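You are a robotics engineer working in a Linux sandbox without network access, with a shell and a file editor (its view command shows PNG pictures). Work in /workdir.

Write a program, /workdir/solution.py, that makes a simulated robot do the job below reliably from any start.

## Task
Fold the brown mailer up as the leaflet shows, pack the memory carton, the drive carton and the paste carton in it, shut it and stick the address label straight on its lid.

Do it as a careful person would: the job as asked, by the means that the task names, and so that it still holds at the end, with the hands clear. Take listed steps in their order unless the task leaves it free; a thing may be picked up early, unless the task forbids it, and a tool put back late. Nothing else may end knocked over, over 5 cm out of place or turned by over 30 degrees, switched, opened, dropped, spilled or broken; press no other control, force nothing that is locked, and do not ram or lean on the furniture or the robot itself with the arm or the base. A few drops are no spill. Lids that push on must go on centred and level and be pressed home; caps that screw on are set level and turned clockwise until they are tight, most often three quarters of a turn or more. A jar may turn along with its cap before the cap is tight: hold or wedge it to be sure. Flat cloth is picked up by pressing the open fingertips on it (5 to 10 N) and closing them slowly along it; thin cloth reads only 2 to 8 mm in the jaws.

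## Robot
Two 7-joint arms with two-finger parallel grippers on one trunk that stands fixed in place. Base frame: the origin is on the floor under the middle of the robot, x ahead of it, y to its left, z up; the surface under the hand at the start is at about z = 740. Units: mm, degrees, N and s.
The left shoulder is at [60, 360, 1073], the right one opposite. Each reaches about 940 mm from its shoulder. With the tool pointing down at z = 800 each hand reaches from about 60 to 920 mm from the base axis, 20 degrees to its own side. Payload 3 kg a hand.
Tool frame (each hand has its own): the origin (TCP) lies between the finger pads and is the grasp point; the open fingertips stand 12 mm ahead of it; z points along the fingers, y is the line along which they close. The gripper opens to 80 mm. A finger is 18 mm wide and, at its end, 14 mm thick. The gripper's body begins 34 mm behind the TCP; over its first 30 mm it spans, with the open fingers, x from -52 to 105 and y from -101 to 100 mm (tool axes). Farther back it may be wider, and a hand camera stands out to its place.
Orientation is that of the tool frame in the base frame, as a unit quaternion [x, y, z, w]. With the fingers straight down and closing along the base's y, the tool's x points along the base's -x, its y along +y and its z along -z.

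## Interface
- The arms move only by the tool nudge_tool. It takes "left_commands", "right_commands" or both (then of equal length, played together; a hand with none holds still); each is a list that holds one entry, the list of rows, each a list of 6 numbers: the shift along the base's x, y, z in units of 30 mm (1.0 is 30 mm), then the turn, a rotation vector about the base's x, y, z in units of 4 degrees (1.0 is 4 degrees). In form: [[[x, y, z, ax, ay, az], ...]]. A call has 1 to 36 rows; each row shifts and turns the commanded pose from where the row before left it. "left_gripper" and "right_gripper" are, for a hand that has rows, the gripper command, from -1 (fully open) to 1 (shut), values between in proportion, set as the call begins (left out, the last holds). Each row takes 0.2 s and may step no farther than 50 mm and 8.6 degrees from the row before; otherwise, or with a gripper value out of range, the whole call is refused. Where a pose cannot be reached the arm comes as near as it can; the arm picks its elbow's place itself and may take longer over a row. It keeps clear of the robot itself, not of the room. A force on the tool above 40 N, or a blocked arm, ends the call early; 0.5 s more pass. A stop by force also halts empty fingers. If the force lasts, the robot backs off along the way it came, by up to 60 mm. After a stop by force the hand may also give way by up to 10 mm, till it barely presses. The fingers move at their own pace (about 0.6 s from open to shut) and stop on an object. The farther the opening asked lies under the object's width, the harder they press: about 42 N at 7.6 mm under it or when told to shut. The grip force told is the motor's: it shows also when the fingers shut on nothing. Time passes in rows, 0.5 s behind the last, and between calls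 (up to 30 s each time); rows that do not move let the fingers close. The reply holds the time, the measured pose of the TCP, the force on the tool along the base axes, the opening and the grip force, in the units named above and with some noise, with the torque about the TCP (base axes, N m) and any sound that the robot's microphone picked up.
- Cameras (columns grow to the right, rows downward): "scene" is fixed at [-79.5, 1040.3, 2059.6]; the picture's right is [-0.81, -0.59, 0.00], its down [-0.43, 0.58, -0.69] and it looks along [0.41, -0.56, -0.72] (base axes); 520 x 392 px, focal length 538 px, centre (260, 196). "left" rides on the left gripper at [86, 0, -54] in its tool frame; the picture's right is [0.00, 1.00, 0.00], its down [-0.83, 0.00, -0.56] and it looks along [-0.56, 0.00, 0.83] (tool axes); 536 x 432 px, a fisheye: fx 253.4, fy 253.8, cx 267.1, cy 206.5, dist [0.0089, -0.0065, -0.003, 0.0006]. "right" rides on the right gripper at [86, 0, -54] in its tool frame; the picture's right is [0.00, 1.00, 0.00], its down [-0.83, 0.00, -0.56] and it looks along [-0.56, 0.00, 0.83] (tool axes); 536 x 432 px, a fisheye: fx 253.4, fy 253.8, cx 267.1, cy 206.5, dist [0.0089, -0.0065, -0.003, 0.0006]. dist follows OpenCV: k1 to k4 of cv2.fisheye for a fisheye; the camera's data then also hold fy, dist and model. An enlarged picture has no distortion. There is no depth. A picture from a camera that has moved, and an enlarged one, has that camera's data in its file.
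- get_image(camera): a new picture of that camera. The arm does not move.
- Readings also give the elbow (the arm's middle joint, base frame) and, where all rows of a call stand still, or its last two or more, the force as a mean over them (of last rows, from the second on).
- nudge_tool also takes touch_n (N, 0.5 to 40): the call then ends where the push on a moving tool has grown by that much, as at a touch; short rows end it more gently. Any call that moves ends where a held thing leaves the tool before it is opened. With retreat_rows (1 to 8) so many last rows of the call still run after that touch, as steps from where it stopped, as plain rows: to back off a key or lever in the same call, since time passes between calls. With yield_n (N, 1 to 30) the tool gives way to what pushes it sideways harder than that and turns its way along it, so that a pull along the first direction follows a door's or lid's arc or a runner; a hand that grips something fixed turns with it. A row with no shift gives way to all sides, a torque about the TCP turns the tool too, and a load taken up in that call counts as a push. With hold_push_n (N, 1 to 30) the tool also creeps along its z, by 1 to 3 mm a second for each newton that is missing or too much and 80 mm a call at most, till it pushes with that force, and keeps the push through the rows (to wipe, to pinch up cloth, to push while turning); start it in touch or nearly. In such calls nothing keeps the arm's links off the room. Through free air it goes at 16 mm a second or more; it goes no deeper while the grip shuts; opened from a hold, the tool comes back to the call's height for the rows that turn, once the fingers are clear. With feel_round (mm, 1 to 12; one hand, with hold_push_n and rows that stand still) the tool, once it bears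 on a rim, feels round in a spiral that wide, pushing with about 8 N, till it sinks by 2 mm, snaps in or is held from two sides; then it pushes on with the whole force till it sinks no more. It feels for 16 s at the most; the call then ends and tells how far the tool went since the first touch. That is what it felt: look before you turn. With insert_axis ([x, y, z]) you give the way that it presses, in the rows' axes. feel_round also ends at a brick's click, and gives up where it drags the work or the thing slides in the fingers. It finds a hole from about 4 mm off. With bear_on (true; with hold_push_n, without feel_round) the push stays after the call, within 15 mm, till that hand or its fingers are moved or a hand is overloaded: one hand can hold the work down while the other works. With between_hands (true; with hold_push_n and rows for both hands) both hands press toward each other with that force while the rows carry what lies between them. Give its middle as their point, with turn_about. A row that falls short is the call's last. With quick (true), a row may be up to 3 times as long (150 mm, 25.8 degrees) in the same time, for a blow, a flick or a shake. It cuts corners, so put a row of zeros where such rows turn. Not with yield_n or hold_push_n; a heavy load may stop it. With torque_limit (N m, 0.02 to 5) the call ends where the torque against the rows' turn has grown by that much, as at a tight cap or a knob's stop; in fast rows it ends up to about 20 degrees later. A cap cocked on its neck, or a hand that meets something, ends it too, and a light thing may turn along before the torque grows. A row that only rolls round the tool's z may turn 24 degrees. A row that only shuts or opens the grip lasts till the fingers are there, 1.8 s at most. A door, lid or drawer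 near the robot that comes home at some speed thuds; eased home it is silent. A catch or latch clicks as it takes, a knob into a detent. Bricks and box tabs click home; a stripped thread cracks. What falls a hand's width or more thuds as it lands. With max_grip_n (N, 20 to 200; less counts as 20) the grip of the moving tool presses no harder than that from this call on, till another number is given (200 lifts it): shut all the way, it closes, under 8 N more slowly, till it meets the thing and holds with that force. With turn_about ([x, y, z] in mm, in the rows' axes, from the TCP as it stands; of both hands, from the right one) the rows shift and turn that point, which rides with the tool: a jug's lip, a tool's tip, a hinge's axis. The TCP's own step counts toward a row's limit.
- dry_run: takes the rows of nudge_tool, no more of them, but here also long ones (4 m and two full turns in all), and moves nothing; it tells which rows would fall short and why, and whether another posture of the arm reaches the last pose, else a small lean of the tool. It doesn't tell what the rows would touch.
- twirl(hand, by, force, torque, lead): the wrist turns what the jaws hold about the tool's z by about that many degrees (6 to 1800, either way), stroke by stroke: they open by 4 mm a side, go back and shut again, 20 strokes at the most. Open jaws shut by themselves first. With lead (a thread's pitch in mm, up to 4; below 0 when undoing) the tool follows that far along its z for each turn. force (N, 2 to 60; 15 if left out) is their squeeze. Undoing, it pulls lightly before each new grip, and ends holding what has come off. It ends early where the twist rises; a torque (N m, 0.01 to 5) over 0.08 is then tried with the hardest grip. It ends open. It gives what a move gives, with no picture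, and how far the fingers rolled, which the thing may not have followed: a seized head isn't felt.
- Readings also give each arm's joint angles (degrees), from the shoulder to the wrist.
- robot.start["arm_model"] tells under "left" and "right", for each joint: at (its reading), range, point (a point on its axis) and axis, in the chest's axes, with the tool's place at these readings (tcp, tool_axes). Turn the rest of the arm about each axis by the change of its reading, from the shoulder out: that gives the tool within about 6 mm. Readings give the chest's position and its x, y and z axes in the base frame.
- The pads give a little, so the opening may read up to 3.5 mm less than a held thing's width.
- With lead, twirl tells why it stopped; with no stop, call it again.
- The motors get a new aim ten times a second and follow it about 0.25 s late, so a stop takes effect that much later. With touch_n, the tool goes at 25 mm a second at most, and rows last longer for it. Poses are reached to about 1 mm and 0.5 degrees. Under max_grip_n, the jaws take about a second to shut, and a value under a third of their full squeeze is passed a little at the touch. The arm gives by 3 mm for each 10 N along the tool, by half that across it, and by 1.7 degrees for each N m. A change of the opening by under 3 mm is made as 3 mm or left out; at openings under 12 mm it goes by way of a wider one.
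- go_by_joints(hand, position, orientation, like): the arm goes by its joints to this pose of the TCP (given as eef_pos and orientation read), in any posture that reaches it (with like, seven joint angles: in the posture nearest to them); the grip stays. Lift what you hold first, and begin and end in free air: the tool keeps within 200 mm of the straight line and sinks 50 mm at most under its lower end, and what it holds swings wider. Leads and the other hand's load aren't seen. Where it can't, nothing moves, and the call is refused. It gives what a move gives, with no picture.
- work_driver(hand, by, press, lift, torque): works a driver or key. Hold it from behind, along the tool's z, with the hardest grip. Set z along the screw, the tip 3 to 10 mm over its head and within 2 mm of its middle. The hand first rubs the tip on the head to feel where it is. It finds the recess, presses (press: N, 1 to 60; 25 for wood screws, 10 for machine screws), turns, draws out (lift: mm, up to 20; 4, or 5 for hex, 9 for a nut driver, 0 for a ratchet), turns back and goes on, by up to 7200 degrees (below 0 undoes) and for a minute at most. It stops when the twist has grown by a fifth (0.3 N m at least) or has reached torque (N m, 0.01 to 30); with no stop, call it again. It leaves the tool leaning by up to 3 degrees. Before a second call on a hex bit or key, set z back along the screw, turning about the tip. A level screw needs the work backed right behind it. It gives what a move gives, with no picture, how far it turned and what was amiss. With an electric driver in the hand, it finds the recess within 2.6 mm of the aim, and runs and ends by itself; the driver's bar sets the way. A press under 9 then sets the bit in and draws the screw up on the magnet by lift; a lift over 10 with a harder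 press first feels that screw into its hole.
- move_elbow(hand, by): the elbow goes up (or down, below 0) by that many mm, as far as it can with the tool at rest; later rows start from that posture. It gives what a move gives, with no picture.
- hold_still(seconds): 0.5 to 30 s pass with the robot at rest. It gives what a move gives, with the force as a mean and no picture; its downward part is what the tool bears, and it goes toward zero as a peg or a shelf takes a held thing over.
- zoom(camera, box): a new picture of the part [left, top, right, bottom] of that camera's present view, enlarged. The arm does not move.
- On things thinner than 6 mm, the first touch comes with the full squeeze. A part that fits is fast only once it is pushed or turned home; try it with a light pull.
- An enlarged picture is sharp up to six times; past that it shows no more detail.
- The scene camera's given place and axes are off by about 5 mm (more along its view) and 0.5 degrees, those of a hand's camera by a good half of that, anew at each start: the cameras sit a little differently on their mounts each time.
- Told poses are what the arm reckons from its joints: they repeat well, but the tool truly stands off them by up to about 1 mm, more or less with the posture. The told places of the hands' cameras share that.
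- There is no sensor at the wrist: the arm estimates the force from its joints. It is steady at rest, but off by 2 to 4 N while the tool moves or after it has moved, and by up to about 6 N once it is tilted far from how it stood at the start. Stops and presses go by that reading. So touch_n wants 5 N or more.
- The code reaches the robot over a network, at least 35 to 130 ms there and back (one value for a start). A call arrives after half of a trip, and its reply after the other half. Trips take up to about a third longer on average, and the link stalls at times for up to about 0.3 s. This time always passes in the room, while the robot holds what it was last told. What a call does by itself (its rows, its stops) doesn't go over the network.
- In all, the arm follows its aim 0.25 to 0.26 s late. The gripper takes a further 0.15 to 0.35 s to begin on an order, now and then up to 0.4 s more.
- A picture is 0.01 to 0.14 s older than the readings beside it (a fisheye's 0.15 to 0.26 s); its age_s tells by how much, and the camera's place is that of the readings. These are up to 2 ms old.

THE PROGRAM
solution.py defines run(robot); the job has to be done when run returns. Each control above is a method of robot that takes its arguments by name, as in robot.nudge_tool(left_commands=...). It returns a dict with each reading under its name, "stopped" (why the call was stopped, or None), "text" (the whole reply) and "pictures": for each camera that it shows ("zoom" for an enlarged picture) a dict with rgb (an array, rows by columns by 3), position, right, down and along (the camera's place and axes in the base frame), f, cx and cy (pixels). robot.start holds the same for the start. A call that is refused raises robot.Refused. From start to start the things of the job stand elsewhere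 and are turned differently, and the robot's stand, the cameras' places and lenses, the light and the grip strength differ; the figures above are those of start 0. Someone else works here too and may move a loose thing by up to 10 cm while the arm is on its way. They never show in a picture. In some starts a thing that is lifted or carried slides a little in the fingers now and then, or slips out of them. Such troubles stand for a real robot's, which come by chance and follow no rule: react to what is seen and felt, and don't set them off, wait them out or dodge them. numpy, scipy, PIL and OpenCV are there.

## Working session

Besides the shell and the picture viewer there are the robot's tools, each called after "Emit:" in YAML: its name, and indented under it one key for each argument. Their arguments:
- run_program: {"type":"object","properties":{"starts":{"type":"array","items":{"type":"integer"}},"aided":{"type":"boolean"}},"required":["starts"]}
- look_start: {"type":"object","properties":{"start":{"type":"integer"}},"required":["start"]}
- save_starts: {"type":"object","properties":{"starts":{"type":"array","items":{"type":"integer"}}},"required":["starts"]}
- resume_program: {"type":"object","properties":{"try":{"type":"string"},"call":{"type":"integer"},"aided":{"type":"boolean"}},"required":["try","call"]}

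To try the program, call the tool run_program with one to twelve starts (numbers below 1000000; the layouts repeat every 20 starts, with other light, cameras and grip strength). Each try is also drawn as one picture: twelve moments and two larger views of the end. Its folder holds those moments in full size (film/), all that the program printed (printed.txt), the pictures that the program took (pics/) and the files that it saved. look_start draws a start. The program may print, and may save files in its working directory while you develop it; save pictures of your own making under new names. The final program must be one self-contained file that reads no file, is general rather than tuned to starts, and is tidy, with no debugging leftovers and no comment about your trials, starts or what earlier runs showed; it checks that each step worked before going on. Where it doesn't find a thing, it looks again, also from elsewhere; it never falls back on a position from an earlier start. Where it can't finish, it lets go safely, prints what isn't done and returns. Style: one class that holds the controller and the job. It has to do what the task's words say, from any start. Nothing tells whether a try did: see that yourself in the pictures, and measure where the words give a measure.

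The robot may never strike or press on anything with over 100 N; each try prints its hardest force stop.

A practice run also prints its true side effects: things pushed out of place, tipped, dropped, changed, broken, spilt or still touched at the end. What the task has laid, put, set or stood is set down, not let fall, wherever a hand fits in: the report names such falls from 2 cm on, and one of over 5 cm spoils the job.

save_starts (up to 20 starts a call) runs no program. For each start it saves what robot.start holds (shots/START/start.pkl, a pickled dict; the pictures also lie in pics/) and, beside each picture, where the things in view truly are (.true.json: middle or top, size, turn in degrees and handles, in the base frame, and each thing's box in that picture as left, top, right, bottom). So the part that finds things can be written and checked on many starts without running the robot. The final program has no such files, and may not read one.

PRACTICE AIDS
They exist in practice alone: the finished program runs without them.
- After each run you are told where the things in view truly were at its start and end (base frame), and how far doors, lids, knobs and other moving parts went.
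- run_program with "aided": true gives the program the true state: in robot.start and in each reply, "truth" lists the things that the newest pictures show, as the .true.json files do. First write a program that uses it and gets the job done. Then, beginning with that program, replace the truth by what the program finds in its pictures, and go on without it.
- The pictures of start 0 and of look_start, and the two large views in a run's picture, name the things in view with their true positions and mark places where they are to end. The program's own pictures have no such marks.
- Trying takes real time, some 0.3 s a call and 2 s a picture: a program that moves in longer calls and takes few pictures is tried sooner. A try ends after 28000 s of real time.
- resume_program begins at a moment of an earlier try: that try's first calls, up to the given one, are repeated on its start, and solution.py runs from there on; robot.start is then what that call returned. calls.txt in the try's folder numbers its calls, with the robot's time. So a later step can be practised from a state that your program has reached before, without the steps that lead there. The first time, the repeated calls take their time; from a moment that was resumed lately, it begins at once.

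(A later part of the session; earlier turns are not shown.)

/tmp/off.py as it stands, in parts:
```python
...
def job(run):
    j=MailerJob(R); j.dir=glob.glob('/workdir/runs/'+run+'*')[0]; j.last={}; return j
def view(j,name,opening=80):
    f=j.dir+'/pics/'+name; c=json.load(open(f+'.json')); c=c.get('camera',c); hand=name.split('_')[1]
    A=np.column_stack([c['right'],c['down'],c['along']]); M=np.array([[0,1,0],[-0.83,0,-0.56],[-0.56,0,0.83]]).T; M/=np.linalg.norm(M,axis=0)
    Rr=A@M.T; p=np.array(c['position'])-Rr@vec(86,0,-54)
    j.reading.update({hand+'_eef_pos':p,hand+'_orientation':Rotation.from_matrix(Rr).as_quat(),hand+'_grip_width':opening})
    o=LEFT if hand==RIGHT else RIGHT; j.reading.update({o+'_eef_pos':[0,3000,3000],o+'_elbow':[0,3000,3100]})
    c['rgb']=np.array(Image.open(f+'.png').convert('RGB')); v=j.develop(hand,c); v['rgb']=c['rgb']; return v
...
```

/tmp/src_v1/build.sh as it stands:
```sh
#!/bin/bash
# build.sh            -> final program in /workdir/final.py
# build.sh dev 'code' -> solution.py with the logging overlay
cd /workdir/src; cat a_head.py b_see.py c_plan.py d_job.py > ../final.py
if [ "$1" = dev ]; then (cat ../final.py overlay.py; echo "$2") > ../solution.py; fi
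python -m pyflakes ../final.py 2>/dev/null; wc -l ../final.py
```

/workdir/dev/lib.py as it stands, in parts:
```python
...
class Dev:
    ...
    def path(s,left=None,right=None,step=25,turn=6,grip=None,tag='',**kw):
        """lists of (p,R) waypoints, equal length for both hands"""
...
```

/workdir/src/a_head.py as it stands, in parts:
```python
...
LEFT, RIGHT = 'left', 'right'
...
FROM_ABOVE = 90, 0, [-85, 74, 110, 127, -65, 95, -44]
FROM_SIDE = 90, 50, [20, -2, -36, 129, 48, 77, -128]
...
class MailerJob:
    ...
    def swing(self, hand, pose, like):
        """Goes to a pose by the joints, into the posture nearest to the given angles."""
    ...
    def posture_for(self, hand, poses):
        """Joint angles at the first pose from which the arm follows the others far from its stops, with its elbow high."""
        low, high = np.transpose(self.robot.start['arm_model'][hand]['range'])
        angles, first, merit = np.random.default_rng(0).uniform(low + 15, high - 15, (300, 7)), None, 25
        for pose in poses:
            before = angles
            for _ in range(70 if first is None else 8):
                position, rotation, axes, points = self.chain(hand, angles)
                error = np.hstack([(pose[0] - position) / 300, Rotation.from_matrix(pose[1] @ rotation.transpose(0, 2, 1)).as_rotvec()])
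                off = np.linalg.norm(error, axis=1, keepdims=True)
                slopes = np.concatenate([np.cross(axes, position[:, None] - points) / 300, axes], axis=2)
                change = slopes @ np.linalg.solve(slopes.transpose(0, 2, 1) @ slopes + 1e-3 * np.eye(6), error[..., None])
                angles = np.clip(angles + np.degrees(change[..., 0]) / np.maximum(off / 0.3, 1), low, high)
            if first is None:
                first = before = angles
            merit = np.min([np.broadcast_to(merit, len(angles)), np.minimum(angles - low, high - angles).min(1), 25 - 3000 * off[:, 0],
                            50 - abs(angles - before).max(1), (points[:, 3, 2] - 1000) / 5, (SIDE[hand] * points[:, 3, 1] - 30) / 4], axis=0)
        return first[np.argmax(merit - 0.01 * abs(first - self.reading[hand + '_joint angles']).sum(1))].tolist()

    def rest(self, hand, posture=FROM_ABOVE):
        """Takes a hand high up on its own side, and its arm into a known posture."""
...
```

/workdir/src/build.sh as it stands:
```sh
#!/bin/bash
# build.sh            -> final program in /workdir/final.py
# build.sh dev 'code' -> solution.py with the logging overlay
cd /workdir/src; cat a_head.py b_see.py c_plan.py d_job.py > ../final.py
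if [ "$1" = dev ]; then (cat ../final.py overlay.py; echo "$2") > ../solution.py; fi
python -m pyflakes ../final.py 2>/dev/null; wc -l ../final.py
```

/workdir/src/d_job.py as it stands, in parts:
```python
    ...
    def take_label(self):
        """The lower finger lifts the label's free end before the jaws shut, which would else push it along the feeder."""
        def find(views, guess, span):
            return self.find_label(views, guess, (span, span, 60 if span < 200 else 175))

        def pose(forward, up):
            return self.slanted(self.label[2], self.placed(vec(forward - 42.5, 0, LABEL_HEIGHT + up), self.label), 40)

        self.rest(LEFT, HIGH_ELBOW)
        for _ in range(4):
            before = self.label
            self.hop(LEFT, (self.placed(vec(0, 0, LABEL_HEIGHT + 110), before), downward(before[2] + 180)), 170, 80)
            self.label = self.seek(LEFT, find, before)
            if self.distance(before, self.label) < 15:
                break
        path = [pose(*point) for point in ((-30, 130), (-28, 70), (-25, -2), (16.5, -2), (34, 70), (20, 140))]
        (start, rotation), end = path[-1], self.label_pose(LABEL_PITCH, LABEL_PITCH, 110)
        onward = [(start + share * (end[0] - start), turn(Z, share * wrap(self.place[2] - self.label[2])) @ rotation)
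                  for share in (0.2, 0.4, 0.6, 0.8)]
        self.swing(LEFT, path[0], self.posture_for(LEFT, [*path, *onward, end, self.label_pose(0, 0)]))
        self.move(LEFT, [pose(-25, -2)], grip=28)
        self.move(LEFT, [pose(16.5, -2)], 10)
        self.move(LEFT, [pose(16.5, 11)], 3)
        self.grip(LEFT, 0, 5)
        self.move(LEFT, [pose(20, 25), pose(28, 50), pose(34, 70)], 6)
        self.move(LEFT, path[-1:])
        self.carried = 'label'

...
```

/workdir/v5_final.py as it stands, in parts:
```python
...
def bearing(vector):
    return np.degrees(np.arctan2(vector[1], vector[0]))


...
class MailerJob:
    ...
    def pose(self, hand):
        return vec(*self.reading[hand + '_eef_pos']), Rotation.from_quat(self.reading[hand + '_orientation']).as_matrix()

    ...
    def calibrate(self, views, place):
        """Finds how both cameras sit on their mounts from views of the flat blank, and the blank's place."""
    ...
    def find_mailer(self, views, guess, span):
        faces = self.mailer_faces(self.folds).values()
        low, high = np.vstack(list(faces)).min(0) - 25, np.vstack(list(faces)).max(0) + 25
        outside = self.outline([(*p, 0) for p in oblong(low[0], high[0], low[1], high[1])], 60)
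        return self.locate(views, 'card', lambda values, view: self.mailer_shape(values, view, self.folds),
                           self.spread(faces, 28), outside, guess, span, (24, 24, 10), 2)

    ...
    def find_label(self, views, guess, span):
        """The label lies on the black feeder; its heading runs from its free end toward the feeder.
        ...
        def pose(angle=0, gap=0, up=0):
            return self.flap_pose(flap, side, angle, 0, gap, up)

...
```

View /tmp/o.png

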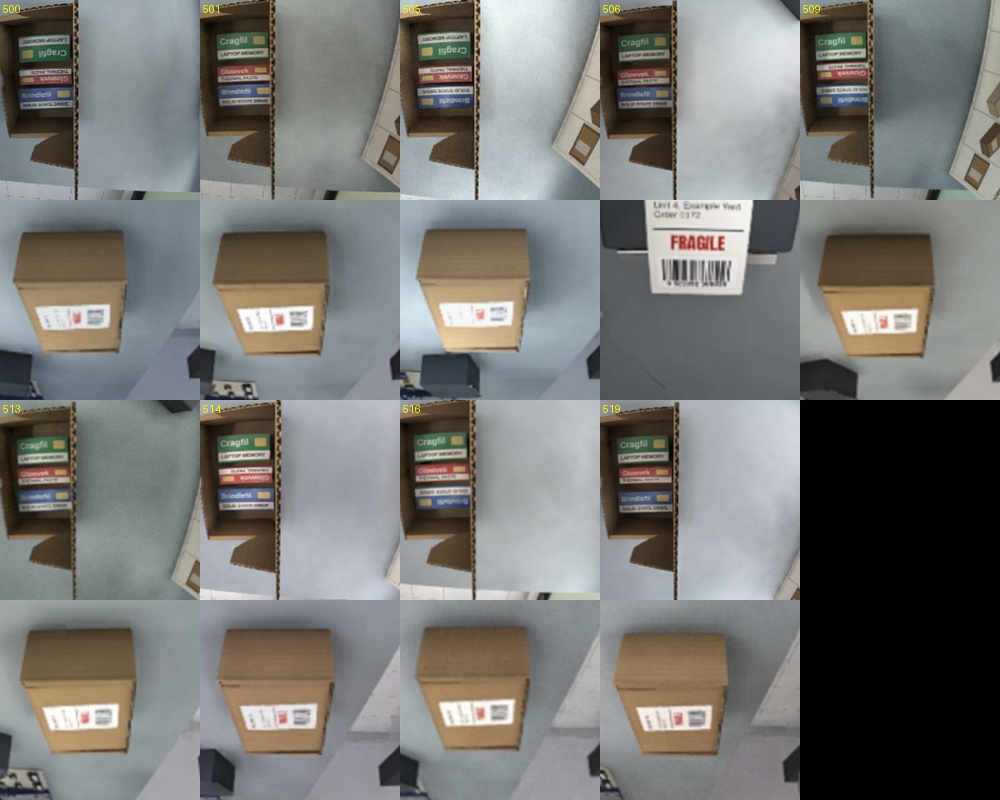

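```bash
cd /workdir && python - <<'E'
def sub(path, pairs):
    s=open(path).read()
    for a,b in pairs:
        assert s.count(a)==1, (path, a, s.count(a))
        s=s.replace(a,b)
    open(path,'w').write(s)
sub('src/a_head.py',[("np.random.default_rng(0)","np.random.default_rng(self.tried)")])
sub('src/d_job.py',[
("""        \"\"\"The lower finger lifts the label's free end before the jaws shut, which would else push it along the feeder.\"\"\"
""","""        \"\"\"The lower finger lifts the label's free end before the jaws shut, which would else push it along the feeder.

        Later tries come from higher up and from other postures, in case the arm finds no way to the feeder.
        \"\"\"
"""),
("((-30, 130), (-28, 70)","((-30, 130 + 15 * self.tried), (-28, 70)"),
("""        self.swing(LEFT, path[0], self.posture_for(""","""        if self.tried:
            self.rest(LEFT, FROM_ABOVE if self.tried % 2 else FROM_SIDE)
        self.swing(LEFT, path[0], self.posture_for("""),
])
E
src/build.sh dev '
class Enough(Exception): pass
def work(s):
    s.survey()
    s.place = vec(493, 9, 6); s.folds.update({"left wing": 88, "back": 89})
    s.rest(RIGHT); s.away(RIGHT, 220)
    move = s.move
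    def cut(hand, poses, *a, **k):
        move(hand, poses, *a, **k)
        if k.get("grip") == 28: raise Enough
    s.move = cut
    swing = s.swing
    def logged(hand, pose, like):
        s.log("SWING", np.array(like), "from", np.array(s.reading[hand + "_joint angles"])); swing(hand, pose, like)
    s.swing = logged
    for s.tried in range(4):
        try: s.take_label()
        except Enough: s.log("RESULT", s.tried, "ok", s.reading["left_joint angles"]); s.shift(LEFT, 100 * Z)
        except RuntimeError as e: s.log("RESULT", s.tried, e, s.reading["left_joint angles"])
Dev.work = work
Dev.keep_pictures = False
'
```

```text
1700 ../final.py
```

Emit:
run_program:
  starts: [506,517]
  aided: true

```text
start 506: the program ran to its end; ended at 154 s after 68 calls; force stops 0; side effects: none; picture: runs/106_start506/film.png
truly, at the start (base frame, mm): brown mailer middle [476.0, -10.0, 741.0], turned -68.0 degrees; memory carton middle [768.0, -293.0, 748.0], turned 95.0 degrees; brown mailer inside top [480.0, -9.0, 743.0], turned -68.0 degrees; drive carton middle [445.0, -287.0, 748.0], turned 15.0 degrees; paste carton middle [672.0, -197.0, 748.0], turned 24.0 degrees; address label middle [718.0, 268.0, 815.0], turned -119.0 degrees; brown mailer left lid wing middle [601.0, 160.0, 741.0], turned to 0.0 degrees (shut 90.0, open 0.0); brown mailer lid middle [643.0, 56.0, 741.0], turned to -0.0 degrees (shut 90.0, open 0.0); brown mailer left back ear middle [515.0, 134.0, 741.0], turned to 0.0 degrees (shut 90.0, open 0.0); brown mailer back wall middle [561.0, 23.0, 741.0], turned to -0.0 degrees (shut 90.0, open 0.0); brown mailer right inner wall middle [553.0, -202.0, 741.0], turned to 0.0 degrees (shut 90.0, open 0.0);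 brown mailer tuck flap middle [722.0, 88.0, 741.0], turned to -0.0 degrees (shut 90.0, open 0.0); label feeder middle [754.0, 248.0, 777.0], turned -119.0 degrees; brown mailer right wall top middle [539.0, -168.0, 741.0], turned to 0.0 degrees (shut 90.0, open 0.0); brown mailer left outer wall middle [427.0, 113.0, 741.0], turned to -0.0 degrees (shut 90.0, open 0.0); brown mailer right front ear middle [438.0, -155.0, 741.0], turned to -0.0 degrees (shut 90.0, open 0.0)
truly, at the end (base frame, mm): brown mailer middle [476.0, -10.0, 741.0], turned -68.0 degrees; memory carton middle [768.0, -293.0, 748.0], turned 95.0 degrees; brown mailer inside top [480.0, -9.0, 743.0], turned -68.0 degrees; drive carton middle [445.0, -287.0, 748.0], turned 15.0 degrees; paste carton middle [672.0, -197.0, 748.0], turned 24.0 degrees; address label middle [718.0, 268.0, 815.0], turned -119.0 degrees; label feeder middle [754.0, 248.0, 777.0], turned -119.0 degrees; blue memory module middle [672.0, 455.0, 753.0], turned -90.0 degrees; brown mailer right inner wall middle [553.0, -202.0, 741.0], turned to 0.0 degrees (shut 90.0, open 0.0); brown mailer right wall top middle [539.0, -168.0, 741.0], turned to 0.0 degrees (shut 90.0, open 0.0); brown mailer left lid wing middle [601.0, 160.0, 741.0], turned to 0.0 degrees (shut 90.0, open 0.0); red wireless card middle [729.0, 462.0, 753.0], turned -90.0 degrees; brown mailer right front ear middle [438.0, -155.0, 741.0], turned to -0.0 degrees (shut 90.0, open 0.0); brown mailer right outer wall middle [525.0, -133.0, 741.0], turned to -0.0 degrees (shut 90.0, open 0.0); purple usb board middle [786.0, 444.0, 755.0], turned -90.0 degrees; card rest middle [732.0, 502.0, 745.0], turned -90.0 degrees
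truly, parts that move: brown mailer left lid wing turns from 90 (shut) to 0 (open) degrees: 0 at the start, 0 to 0 on the way, 0 at the end; brown mailer lid turns from 90 (shut) to 0 (open) degrees: -0 at the start, -0 to -0 on the way, -0 at the end; brown mailer left back ear turns from 90 (shut) to 0 (open) degrees: 0 at the start, 0 to 0 on the way, 0 at the end; brown mailer back wall turns from 90 (shut) to 0 (open) degrees: -0 at the start, -0 to -0 on the way, -0 at the end; brown mailer right inner wall turns from 90 (shut) to 0 (open) degrees: 0 at the start, 0 to 0 on the way, 0 at the end; brown mailer tuck flap turns from 90 (shut) to 0 (open) degrees: -0 at the start, -0 to -0 on the way, -0 at the end; brown mailer right wall top turns from 90 (shut) to 0 (open) degrees: 0 at the start, 0 to 0 on the way, 0 at the end; brown mailer left outer wall turns from 90 (shut) to 0 (open) degrees: -0 at the start, -0 to -0 on the way, -0 at the end
68 calls, 0 notes

start 517: the program ran to its end; ended at 130 s after 62 calls; force stops 0; side effects: none; picture: runs/106_start517/film.png
truly, at the start (base frame, mm): brown mailer middle [495.0, -38.0, 741.0], turned -78.0 degrees; memory carton middle [369.0, -293.0, 748.0], turned -94.0 degrees; brown mailer inside top [499.0, -38.0, 743.0], turned -78.0 degrees; drive carton middle [476.0, -337.0, 748.0], turned -151.0 degrees; paste carton middle [663.0, -260.0, 748.0], turned 66.0 degrees; address label middle [676.0, 228.0, 815.0], turned -126.0 degrees; brown mailer left wall top middle [460.0, 128.0, 741.0], turned to 0.0 degrees (shut 90.0, open 0.0); brown mailer left inner wall middle [452.0, 164.0, 741.0], turned to 0.0 degrees (shut 90.0, open 0.0); brown mailer left back ear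 middle [557.0, 98.0, 741.0], turned to 0.0 degrees (shut 90.0, open 0.0); brown mailer left outer wall middle [467.0, 91.0, 741.0], turned to -0.0 degrees (shut 90.0, open 0.0); brown mailer right inner wall middle [538.0, -241.0, 741.0], turned to 0.0 degrees (shut 90.0, open 0.0); brown mailer left lid wing middle [647.0, 108.0, 741.0], turned to 0.0 degrees (shut 90.0, open 0.0); brown mailer right wall top middle [530.0, -205.0, 741.0], turned to 0.0 degrees (shut 90.0, open 0.0); label feeder middle [709.0, 204.0, 777.0], turned -126.0 degrees; brown mailer left front ear middle [383.0, 61.0, 741.0], turned to -0.0 degrees (shut 90.0, open 0.0); brown mailer right front ear middle [433.0, -174.0, 741.0], turned to -0.0 degrees (shut 90.0, open 0.0)
truly, at the end (base frame, mm): brown mailer middle [495.0, -38.0, 741.0], turned -78.0 degrees; memory carton middle [369.0, -293.0, 748.0], turned -94.0 degrees; brown mailer inside top [499.0, -38.0, 743.0], turned -78.0 degrees; drive carton middle [476.0, -337.0, 748.0], turned -151.0 degrees; paste carton middle [663.0, -260.0, 748.0], turned 66.0 degrees; address label middle [676.0, 228.0, 815.0], turned -126.0 degrees; label feeder middle [709.0, 204.0, 777.0], turned -126.0 degrees; blue memory module middle [622.0, 405.0, 753.0], turned -90.0 degrees; brown mailer right inner wall middle [538.0, -241.0, 741.0], turned to 0.0 degrees (shut 90.0, open 0.0); brown mailer right wall top middle [530.0, -205.0, 741.0], turned to 0.0 degrees (shut 90.0, open 0.0); red wireless card middle [679.0, 412.0, 753.0], turned -90.0 degrees; brown mailer right outer wall middle [522.0, -168.0, 741.0], turned to -0.0 degrees (shut 90.0, open 0.0); brown mailer right front ear middle [433.0, -174.0, 741.0], turned to -0.0 degrees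 (shut 90.0, open 0.0); purple usb board middle [736.0, 394.0, 755.0], turned -90.0 degrees; brown mailer left lid wing middle [647.0, 108.0, 741.0], turned to 0.0 degrees (shut 90.0, open 0.0); brown mailer left back ear middle [557.0, 98.0, 741.0], turned to 0.0 degrees (shut 90.0, open 0.0)
truly, parts that move: brown mailer left wall top turns from 90 (shut) to 0 (open) degrees: 0 at the start, 0 to 0 on the way, 0 at the end; brown mailer left inner wall turns from 90 (shut) to 0 (open) degrees: 0 at the start, 0 to 0 on the way, 0 at the end; brown mailer left back ear turns from 90 (shut) to 0 (open) degrees: 0 at the start, 0 to 0 on the way, 0 at the end; brown mailer left outer wall turns from 90 (shut) to 0 (open) degrees: -0 at the start, -0 to -0 on the way, -0 at the end; brown mailer right inner wall turns from 90 (shut) to 0 (open) degrees: 0 at the start, 0 to 0 on the way, 0 at the end; brown mailer left lid wing turns from 90 (shut) to 0 (open) degrees: 0 at the start, 0 to 0 on the way, 0 at the end; brown mailer right wall top turns from 90 (shut) to 0 (open) degrees: 0 at the start, 0 to 0 on the way, 0 at the end; brown mailer left front ear turns from 90 (shut) to 0 (open) degrees: -0 at the start, -0 to -0 on the way, -0 at the end
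62 calls, 0 notes
```

```bash
cd /workdir && cp v5_final.py solution.py; for f in runs/106_start*/log.txt; do echo $f; grep -E "RESULT|SWING|\*\*|Trace|Error" $f | cut -c1-170 | tail -19; done
```

```text
runs/106_start506/log.txt
[27] t59 SWING [-11 -10  11 133   2  57 -92] from [-85.7  71.9 109.4 127.6 -63.9  93.4 -44.2]
[31] t66 SWING [ -72.8   48.4   66.9  124.9 -118.8    3.2  -30.2] from [ -0.9  30.2  10.   98.8  -6.3  51.6 -17.3]
[33] t73 RESULT 0 ok [-69.6, 73.0, 61.2, 118.4, -141.0, 13.6, -27.6]
[35] t76 SWING [-11 -10  11 133   2  57 -92] from [-69.4   6.5  50.7 136.9 -94.2 -30.7 -34.4]
[40] t86 SWING [-85  74 110 127 -65  95 -44] from [ -7.7   0.7  11.1 122.5  -0.2  56.7 -25.8]
[41] t91 SWING [ -73.7   45.8   67.8  125.8 -113.8    2.   -33.2] from [-85.5  71.5 109.2 127.4 -63.7  93.4 -44.2]
[43] t97 RESULT 1 ok [-70.0, 73.3, 61.6, 118.7, -141.2, 13.9, -27.9]
[45] t100 SWING [-11 -10  11 133   2  57 -92] from [-104.4   40.5   91.3  145.9  -77.3    1.9  -68.2]
[54] t116 SWING [  20   -2  -36  129   48   77 -128] from [ -1.4   9.3   4.8 109.1   0.   76.4   3.3]
[55] t121 SWING [ -79.    50.9   74.   128.7 -106.     8.1  -44.1] from [  16.4   -1.9  -32.9  128.9   47.9   77.1 -128.2]
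[57] t129 RESULT 2 ok [-71.9, 76.4, 62.9, 119.5, -138.6, 16.2, -33.1]
[59] t132 SWING [-11 -10  11 133   2  57 -92] from [-103.8   43.5   90.9  145.3  -80.2    4.4  -67. ]
[64] t142 SWING [-85  74 110 127 -65  95 -44] from [ -5.6   0.6   8.8 122.6  -0.1  56.6 -25.5]
[65] t146 SWING [ -71.    34.5   63.9  126.2 -103.9   -6.3  -35.2] from [-85.5  72.2 109.4 127.5 -64.3  93.6 -44. ]
[67] t153 RESULT 3 ok [-70.0, 72.9, 61.5, 118.8, -141.1, 13.7, -27.5]
runs/106_start517/log.txt
[23] t47 SWING [-11 -10  11 133   2  57 -92] from [-85.4  72.2 109.4 127.4 -64.1  93.8 -44. ]
[29] t55 SWING [ -75.1   48.1   69.4  130.2 -119.     1.6  -33.9] from [ -0.1  24.5  13.2 108.1  -7.5  48.3 -19.5]
[31] t62 RESULT 0 ok [-71.4, 74.0, 61.7, 123.8, -140.8, 12.8, -33.5]
[33] t65 SWING [-11 -10  11 133   2  57 -92] from [ -82.1   12.7   64.8  134.1 -106.8  -30.   -29.6]
[38] t73 SWING [-85  74 110 127 -65  95 -44] from [ -6.2  -1.6  10.9 125.2   0.2  56.4 -31.3]
[39] t77 SWING [ -75.    43.7   69.5  130.3 -116.    -1.4  -33.6] from [-85.6  72.4 109.5 127.6 -64.2  93.6 -44.1]
[41] t82 RESULT 1 ok [-71.0, 73.1, 61.4, 123.7, -141.1, 12.2, -32.3]
[43] t85 SWING [-11 -10  11 133   2  57 -92] from [ -74.6    9.9   56.6  134.6 -103.7  -32.8  -31.5]
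[48] t95 SWING [  20   -2  -36  129   48   77 -128] from [ -7.9  -1.4  12.5 125.    0.6  56.4 -31.5]
[49] t99 SWING [ -78.5   44.4   72.8  133.2 -104.2    0.3  -46. ] from [   8.9   -1.7  -25.4  128.6   48.1   77.4 -128.3]
[51] t107 RESULT 2 ok [-72.6, 75.8, 62.3, 124.4, -138.9, 14.0, -37.1]
[53] t110 SWING [-11 -10  11 133   2  57 -92] from [-104.9   52.8   92.7  148.1  -73.    10.5  -82.2]
[58] t119 SWING [-85  74 110 127 -65  95 -44] from [ -6.8  -1.9  11.4 125.7   0.8  55.8 -31.8]
[59] t123 SWING [ -86.2   65.    83.8  136.9 -100.4   20.   -60.6] from [-85.4  72.1 109.5 127.5 -64.2  93.8 -43.9]
[61] t128 RESULT 3 ok [-76.5, 82.5, 64.3, 126.3, -134.3, 19.0, -47.5]
```

```bash
cd /workdir && ls runs/105_start506/pics | grep png | head -14 | tr '\n' ' '; ls runs/105_start506/pics | grep png | tail -4 | tr '\n' ' '; cat > /tmp/l506.py <<'E'
exec(open('/tmp/off.py').read())
np.set_printoptions(precision=0, suppress=True, linewidth=200)
j=job('105_start506')
A=sorted(f.split('/')[-1][:-4] for f in glob.glob(j.dir+'/pics/*.png') if '/000' not in f)
views=[view(j,n) for n in A[:6]]
place,score=j.find_mailer(views[:2],(500,50,0),(260,330,175))
j.place,agree=j.calibrate(views,place)
loc=j.locate
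def spy(v,c,*a): r=loc(v,c,*a); print('   ',c,r[0],'%.2f'%r[1]); return r
j.locate=spy
print('survey'); j.find_label(views[0::2],(620,j.place[1]+300,0),(280,300,60))
for n in [a for a in A[6:11] if 'left' in a]+[A[-1]]:
    v=view(j,n); print(n,v['at'],'camera bearing %.0f'%bearing(j.pose(LEFT)[1][:,0]))
    for h in (-29,151): j.find_label([v],(718,268,h),(40,40,30))
from PIL import ImageDraw
o=Image.new('RGB',(4*400,2*322))
for i,n in enumerate([a for a in A[:12] if 'left' in a][:7]+[A[-1]]):
    im=Image.open(j.dir+'/pics/'+n+'.png').convert('RGB').resize((400,322)); ImageDraw.Draw(im).text((4,4),n,fill='yellow'); o.paste(im,(i%4*400,i//4*322))
o.save('/tmp/o.png')
E
python /tmp/l506.py
```

```text
000_left.png 000_right.png 000_scene.png 003_left.png 005_right.png 009_left.png 011_right.png 015_left.png 017_right.png 023_right.png 028_right.png 036_left.png 039_right.png 045_right.png 641_left.png 656_left.png 658_right.png 664_left.png survey
    light [785. 148.   8.] 0.32
    lighter [721. 269. -29.] 0.56
036_left [481. 142. 868.] camera bearing 112
    light [690. 231. -66.] 0.01
    lighter [676. 226. -66.] 0.01
    light [676. 226. 109.] 0.00
    lighter [676. 226. 109.] 0.00
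664_left [795. 227. 981.] camera bearing -28
    light [718. 266. -29.] 0.60
    light [719. 267. 151.] 0.49
    lighter [719. 267. 152.] 0.54
```

View /tmp/o.png

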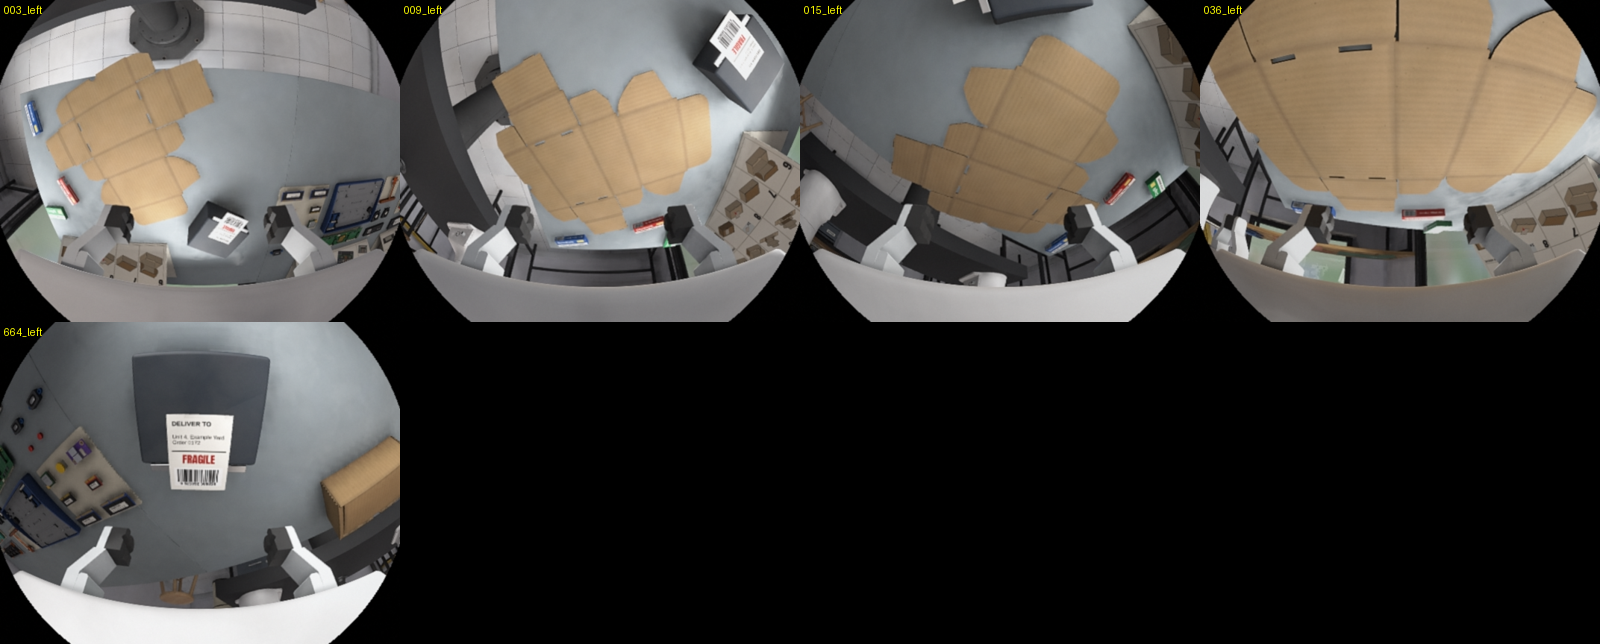

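```bash
cd /workdir; cmp solution.py v5_final.py && echo same; diff v5_final.py final.py; grep -n "def find_label" -A75 v5_final.py; grep -n "def take_label" -A70 v5_final.py; cat /tmp/l506.py
```

```text
same
303c303
<         angles, first, merit = np.random.default_rng(0).uniform(low + 15, high - 15, (300, 7)), None, 25
---
>         angles, first, merit = np.random.default_rng(self.tried).uniform(low + 15, high - 15, (300, 7)), None, 25
1476c1476,1479
<         """The lower finger lifts the label's free end before the jaws shut, which would else push it along the feeder."""
---
>         """The lower finger lifts the label's free end before the jaws shut, which would else push it along the feeder.
> 
>         Later tries come from higher up and from other postures, in case the arm finds no way to the feeder.
>         """
1490c1493
<         path = [pose(*point) for point in ((-30, 130), (-28, 70), (-25, -2), (16.5, -2), (34, 70), (20, 140))]
---
>         path = [pose(*point) for point in ((-30, 130 + 15 * self.tried), (-28, 70), (-25, -2), (16.5, -2), (34, 70), (20, 140))]
1493a1497,1498
>         if self.tried:
>             self.rest(LEFT, FROM_ABOVE if self.tried % 2 else FROM_SIDE)
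607:    def find_label(self, views, guess, span):
608-        """The label lies on the black feeder; its heading runs from its free end toward the feeder.
609-
610-        In the shade it is only lighter than what lies around it.
611-        """
612-        face = self.outline([(*p, LABEL_HEIGHT) for p in oblong(-42.5, 42.5, -30, 30)], 3)
613-        dark = [(u, v, LABEL_HEIGHT) for u in range(-2, 95, 12) for v in range(-48, 49, 12) if abs(v) > 38 or u > 50]
614-        for colour in ('light', 'lighter'):
615-            place, score = self.locate(views, colour, lambda values, view: [self.placed(face, values)],
616-                                       self.spread([face], 11), dark, guess, span, (14, 14, 14), 6)
617-            if score > 0.5:
618-                break
619-        return place, score
620-
621-    def map_table(self, views):
622-        """Finds the table's edges and where it is bare. Plain patches beside the blank are bare; near views count most."""
623-        ring = self.placed(self.outline([(*p, 0) for p in oblong(-100, 270, -200, 200)], 10), self.place)
624-        votes = np.zeros(GRID.shape[:2])
625-        for view in views:
626-            logs = cv2.GaussianBlur(view['logs'], (0, 0), 1.2)
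627-            slope = np.hypot(*(cv2.Sobel(logs, cv2.CV_32F, 1 - k, k) / 8 for k in (0, 1))).max(2)
628-            smooth = (slope < 0.015) & (view['seen'] > 0) & (view['card'] < 0.3)
629-            patches, _ = ndimage.label(ndimage.binary_opening(smooth, iterations=2))
630-            hits = np.bincount(self.sample(patches, self.project(view, ring), 0), minlength=patches.max() + 1)
631-            hits[0] = 0
632-            bare, plain = (ndimage.binary_dilation(mask, iterations=3) for mask in ((hits >= 4)[patches], patches > 0))
633-            pixels = self.project(view, GRID)
634-            votes += self.sample(view['seen'] * (2 * bare + plain - 2), pixels, 0) / np.linalg.norm(GRID - view['at'], axis=2) ** 3
635-        things = np.vstack([self.carton_rim(name, place) for name, place in self.cartons.items()]
636-                           + [self.placed(self.rims['floor'], self.place)])
637-        self.near_edge, self.right_edge = (self.table_edge(views, things.min(0), axis) for axis in (0, 1))
638-        self.map_back(votes)
639-
640-    def map_back(self, votes):
641-        """Finds the first obstacle behind the mailer at each y, other than the feeder and the cartons."""
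642-        bare = ndimage.binary_opening(votes > 0, iterations=2) | (GRID[..., 0] < self.place[0])
643-        bare |= self.gaps(self.zone(BLANK), GRID.reshape(-1, 3), self.place).reshape(bare.shape) < 3
644-        for centre, radius in [(self.placed(45 * X, self.label), 115), *((place, 45) for place in self.cartons.values())]:
645-            bare |= np.linalg.norm(GRID[..., :2] - centre[:2], axis=2) < radius
646-        blocked = ndimage.binary_opening(~bare, np.ones((12, 1)))
647-        ends = ndimage.grey_closing(np.where(blocked, GRID[..., 0], GRID[-1, 0, 0]).min(0) - CELL, 30)
648-        self.back = np.column_stack([ends, GRID[0, :, 1:]])[GRID[0, :, 1] > self.right_edge + 35][::2]
649-
650-    def table_edge(self, views, corner, axis):
651-        """The first straight edge that crosses an axis, going down that axis from a point on the table."""
652-        down, across = np.eye(3)[axis], np.eye(3)[1 - axis]
653-        lines = vec(*corner[:2], TABLE) - np.arange(-5, 200, 2.5)[:, None, None] * down + np.linspace(0, 550, 60)[:, None] * across
654-        marks = counts = shown = 0
655-        for view in views:
656-            inner, outer = (self.project(view, lines + k * down) for k in (5, -5))
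657-            seen = self.sample(view['seen'], inner, 0) * self.sample(view['seen'], outer, 0)
658-            things = np.max([view[name] for name in CARTONS], axis=0)
659-            bare = seen * (self.sample(np.maximum(view['card'], things), inner, 0) < 0.3) * (self.sample(things, outer, 0) < 0.3)
660-            contrast = np.max([abs(self.sample(logs, inner) - self.sample(logs, outer)) for logs in view['logs'].transpose(2, 0, 1)], axis=0)
661-            marks, counts, shown = marks + (bare * ramp(contrast, 0.02, 0.08)).sum(1), counts + bare.sum(1), shown + seen.sum(1)
662-        return lines[np.argmax(marks / np.maximum(counts, 0.4 * shown + 10) > 0.6), 0, axis] - 5
663-
664-    def carton_rim(self, name, place, room=0):
665-        length, width, _ = CARTONS[name][0]
666-        return self.placed(self.outline([(*p, 0) for p in oblong(-length / 2, length / 2, -width / 2 - room, width / 2 + room)], 12), place)
667-
668-    def feeder_rim(self):
669-        half = [(-43, 30), (-19, 30), (-19, 60), (100, 60)]
670-        return self.placed(self.outline([(*p, 0) for p in half + mirrored(half, 1, -1)[::-1]], 12), self.label)
671-
672-    # ---- Room to work ----
673-
674-    @staticmethod
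675-    def zone(polygons):
676-        """Distance to a set of polygons in the mailer's frame, below zero inside, on a raster of 2 mm."""
677-        free = np.ones((600, 600), np.uint8)
678-        for polygon in polygons:
679-            cv2.fillPoly(free, [np.round(np.array(polygon) / 2 + 300).astype(np.int32)], 0)
680-        return 2 * (ndimage.distance_transform_edt(free) - ndimage.distance_transform_edt(1 - free))
681-
682-    @staticmethod
1475:    def take_label(self):
1476-        """The lower finger lifts the label's free end before the jaws shut, which would else push it along the feeder."""
1477-        def find(views, guess, span):
1478-            return self.find_label(views, guess, (span, span, 60 if span < 200 else 175))
1479-
1480-        def pose(forward, up):
1481-            return self.slanted(self.label[2], self.placed(vec(forward - 42.5, 0, LABEL_HEIGHT + up), self.label), 40)
1482-
1483-        self.rest(LEFT, HIGH_ELBOW)
1484-        for _ in range(4):
1485-            before = self.label
1486-            self.hop(LEFT, (self.placed(vec(0, 0, LABEL_HEIGHT + 110), before), downward(before[2] + 180)), 170, 80)
1487-            self.label = self.seek(LEFT, find, before)
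1488-            if self.distance(before, self.label) < 15:
1489-                break
1490-        path = [pose(*point) for point in ((-30, 130), (-28, 70), (-25, -2), (16.5, -2), (34, 70), (20, 140))]
1491-        (start, rotation), end = path[-1], self.label_pose(LABEL_PITCH, LABEL_PITCH, 110)
1492-        onward = [(start + share * (end[0] - start), turn(Z, share * wrap(self.place[2] - self.label[2])) @ rotation)
1493-                  for share in (0.2, 0.4, 0.6, 0.8)]
1494-        self.swing(LEFT, path[0], self.posture_for(LEFT, [*path, *onward, end, self.label_pose(0, 0)]))
1495-        self.move(LEFT, [pose(-25, -2)], grip=28)
1496-        self.move(LEFT, [pose(16.5, -2)], 10)
1497-        self.move(LEFT, [pose(16.5, 11)], 3)
1498-        self.grip(LEFT, 0, 5)
1499-        self.move(LEFT, [pose(20, 25), pose(28, 50), pose(34, 70)], 6)
1500-        self.move(LEFT, path[-1:])
1501-        self.carried = 'label'
1502-
1503-    def label_pose(self, end, middle, up=0, slip=(0, 0, 0)):
1504-        """The left hand's pose when the label's free third and its middle third slope by so much.
1505-
1506-        The slip tells how the label sits in the jaws: shifted to the camera's side, farther out, and turned.
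1507-        """
1508-        u, z = vec(42.5, 70.4 + up) + polar(180 - end, 28.3) + polar(180 - middle, 28.3) + polar(180 - LABEL_PITCH, 21.5)
1509-        position, rotation = self.slanted(self.place[2], self.placed(vec(u, LABEL_V, z), self.place), LABEL_PITCH)
1510-        turned = rotation @ turn(Y, -slip[2])
1511-        return position + TIP * rotation[:, 2] - turned @ (slip[0], 0, slip[1] + TIP), turned
1512-
1513-    def label_slip(self):
1514-        """Measures with the right camera how the label sits in the left jaws."""
1515-        position, rotation = self.pose(LEFT)
1516-        face = self.outline([(x, 0, z) for z, x in oblong(-7, 78, -30, 30)], 3)
1517-
1518-        def shape(values, view):
1519-            hanging = face @ (turn(Y, values[2]) @ turn(X, values[3])).T + (values[0], 0, values[1] + TIP)
1520-            return [hanging @ rotation.T + position]
1521-
1522-        view = self.picture(RIGHT)
1523-        view['seen'] = view['round']
1524-        values, agree, _ = max((self.fit([view], 'light', shape, (0, 0, skew, 0), (6, 6, 10, 6)) for skew in (0, -12, 12)), key=lambda fit: fit[1])
1525-        if agree < 0.4:
1526-            self.carried = None
1527-            raise RuntimeError('the label is not in the jaws')
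1528-        return values[:3]
1529-
1530-    def dab_pose(self, u, up, lean):
1531-        rotation = downward(-20 if lean else 0, lean)
1532-        return self.tip(vec(u, LABEL_V, 70.2 + up) - (9 if lean else 0) * rotation[:, 0], rotation)
1533-
1534-    def lay_label(self):
1535-        """Lays the label's free end on the lid and holds it there while the jaws let go."""
1536-        if self.label_laid:
1537-            return
1538-        if not self.carried:
1539-            self.take_label()
1540-        self.rest(RIGHT, HIGH_ELBOW)
1541-        self.move(LEFT, [self.label_pose(LABEL_PITCH, LABEL_PITCH, 110)], 30)
1542-        self.move(RIGHT, [self.tcp((100, -260, 220), downward(-45, 20))], 45, 8.5, 80)
1543-        self.look(RIGHT)
1544-        self.move(LEFT, [self.label_pose(LABEL_PITCH + 5, LABEL_PITCH + 3, 25)], 20)
1545-        self.move(RIGHT, [self.tcp((165, -200, 190), downward(-30, 20)), self.tcp((165, -60, 190), downward(-15, 20))], 40, 8.5)
exec(open('/tmp/off.py').read())
np.set_printoptions(precision=0, suppress=True, linewidth=200)
j=job('105_start506')
A=sorted(f.split('/')[-1][:-4] for f in glob.glob(j.dir+'/pics/*.png') if '/000' not in f)
views=[view(j,n) for n in A[:6]]
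place,score=j.find_mailer(views[:2],(500,50,0),(260,330,175))
j.place,agree=j.calibrate(views,place)
loc=j.locate
def spy(v,c,*a): r=loc(v,c,*a); print('   ',c,r[0],'%.2f'%r[1]); return r
j.locate=spy
print('survey'); j.find_label(views[0::2],(620,j.place[1]+300,0),(280,300,60))
for n in [a for a in A[6:11] if 'left' in a]+[A[-1]]:
    v=view(j,n); print(n,v['at'],'camera bearing %.0f'%bearing(j.pose(LEFT)[1][:,0]))
    for h in (-29,151): j.find_label([v],(718,268,h),(40,40,30))
from PIL import ImageDraw
o=Image.new('RGB',(4*400,2*322))
for i,n in enumerate([a for a in A[:12] if 'left' in a][:7]+[A[-1]]):
    im=Image.open(j.dir+'/pics/'+n+'.png').convert('RGB').resize((400,322)); ImageDraw.Draw(im).text((4,4),n,fill='yellow'); o.paste(im,(i%4*400,i//4*322))
o.save('/tmp/o.png')
```

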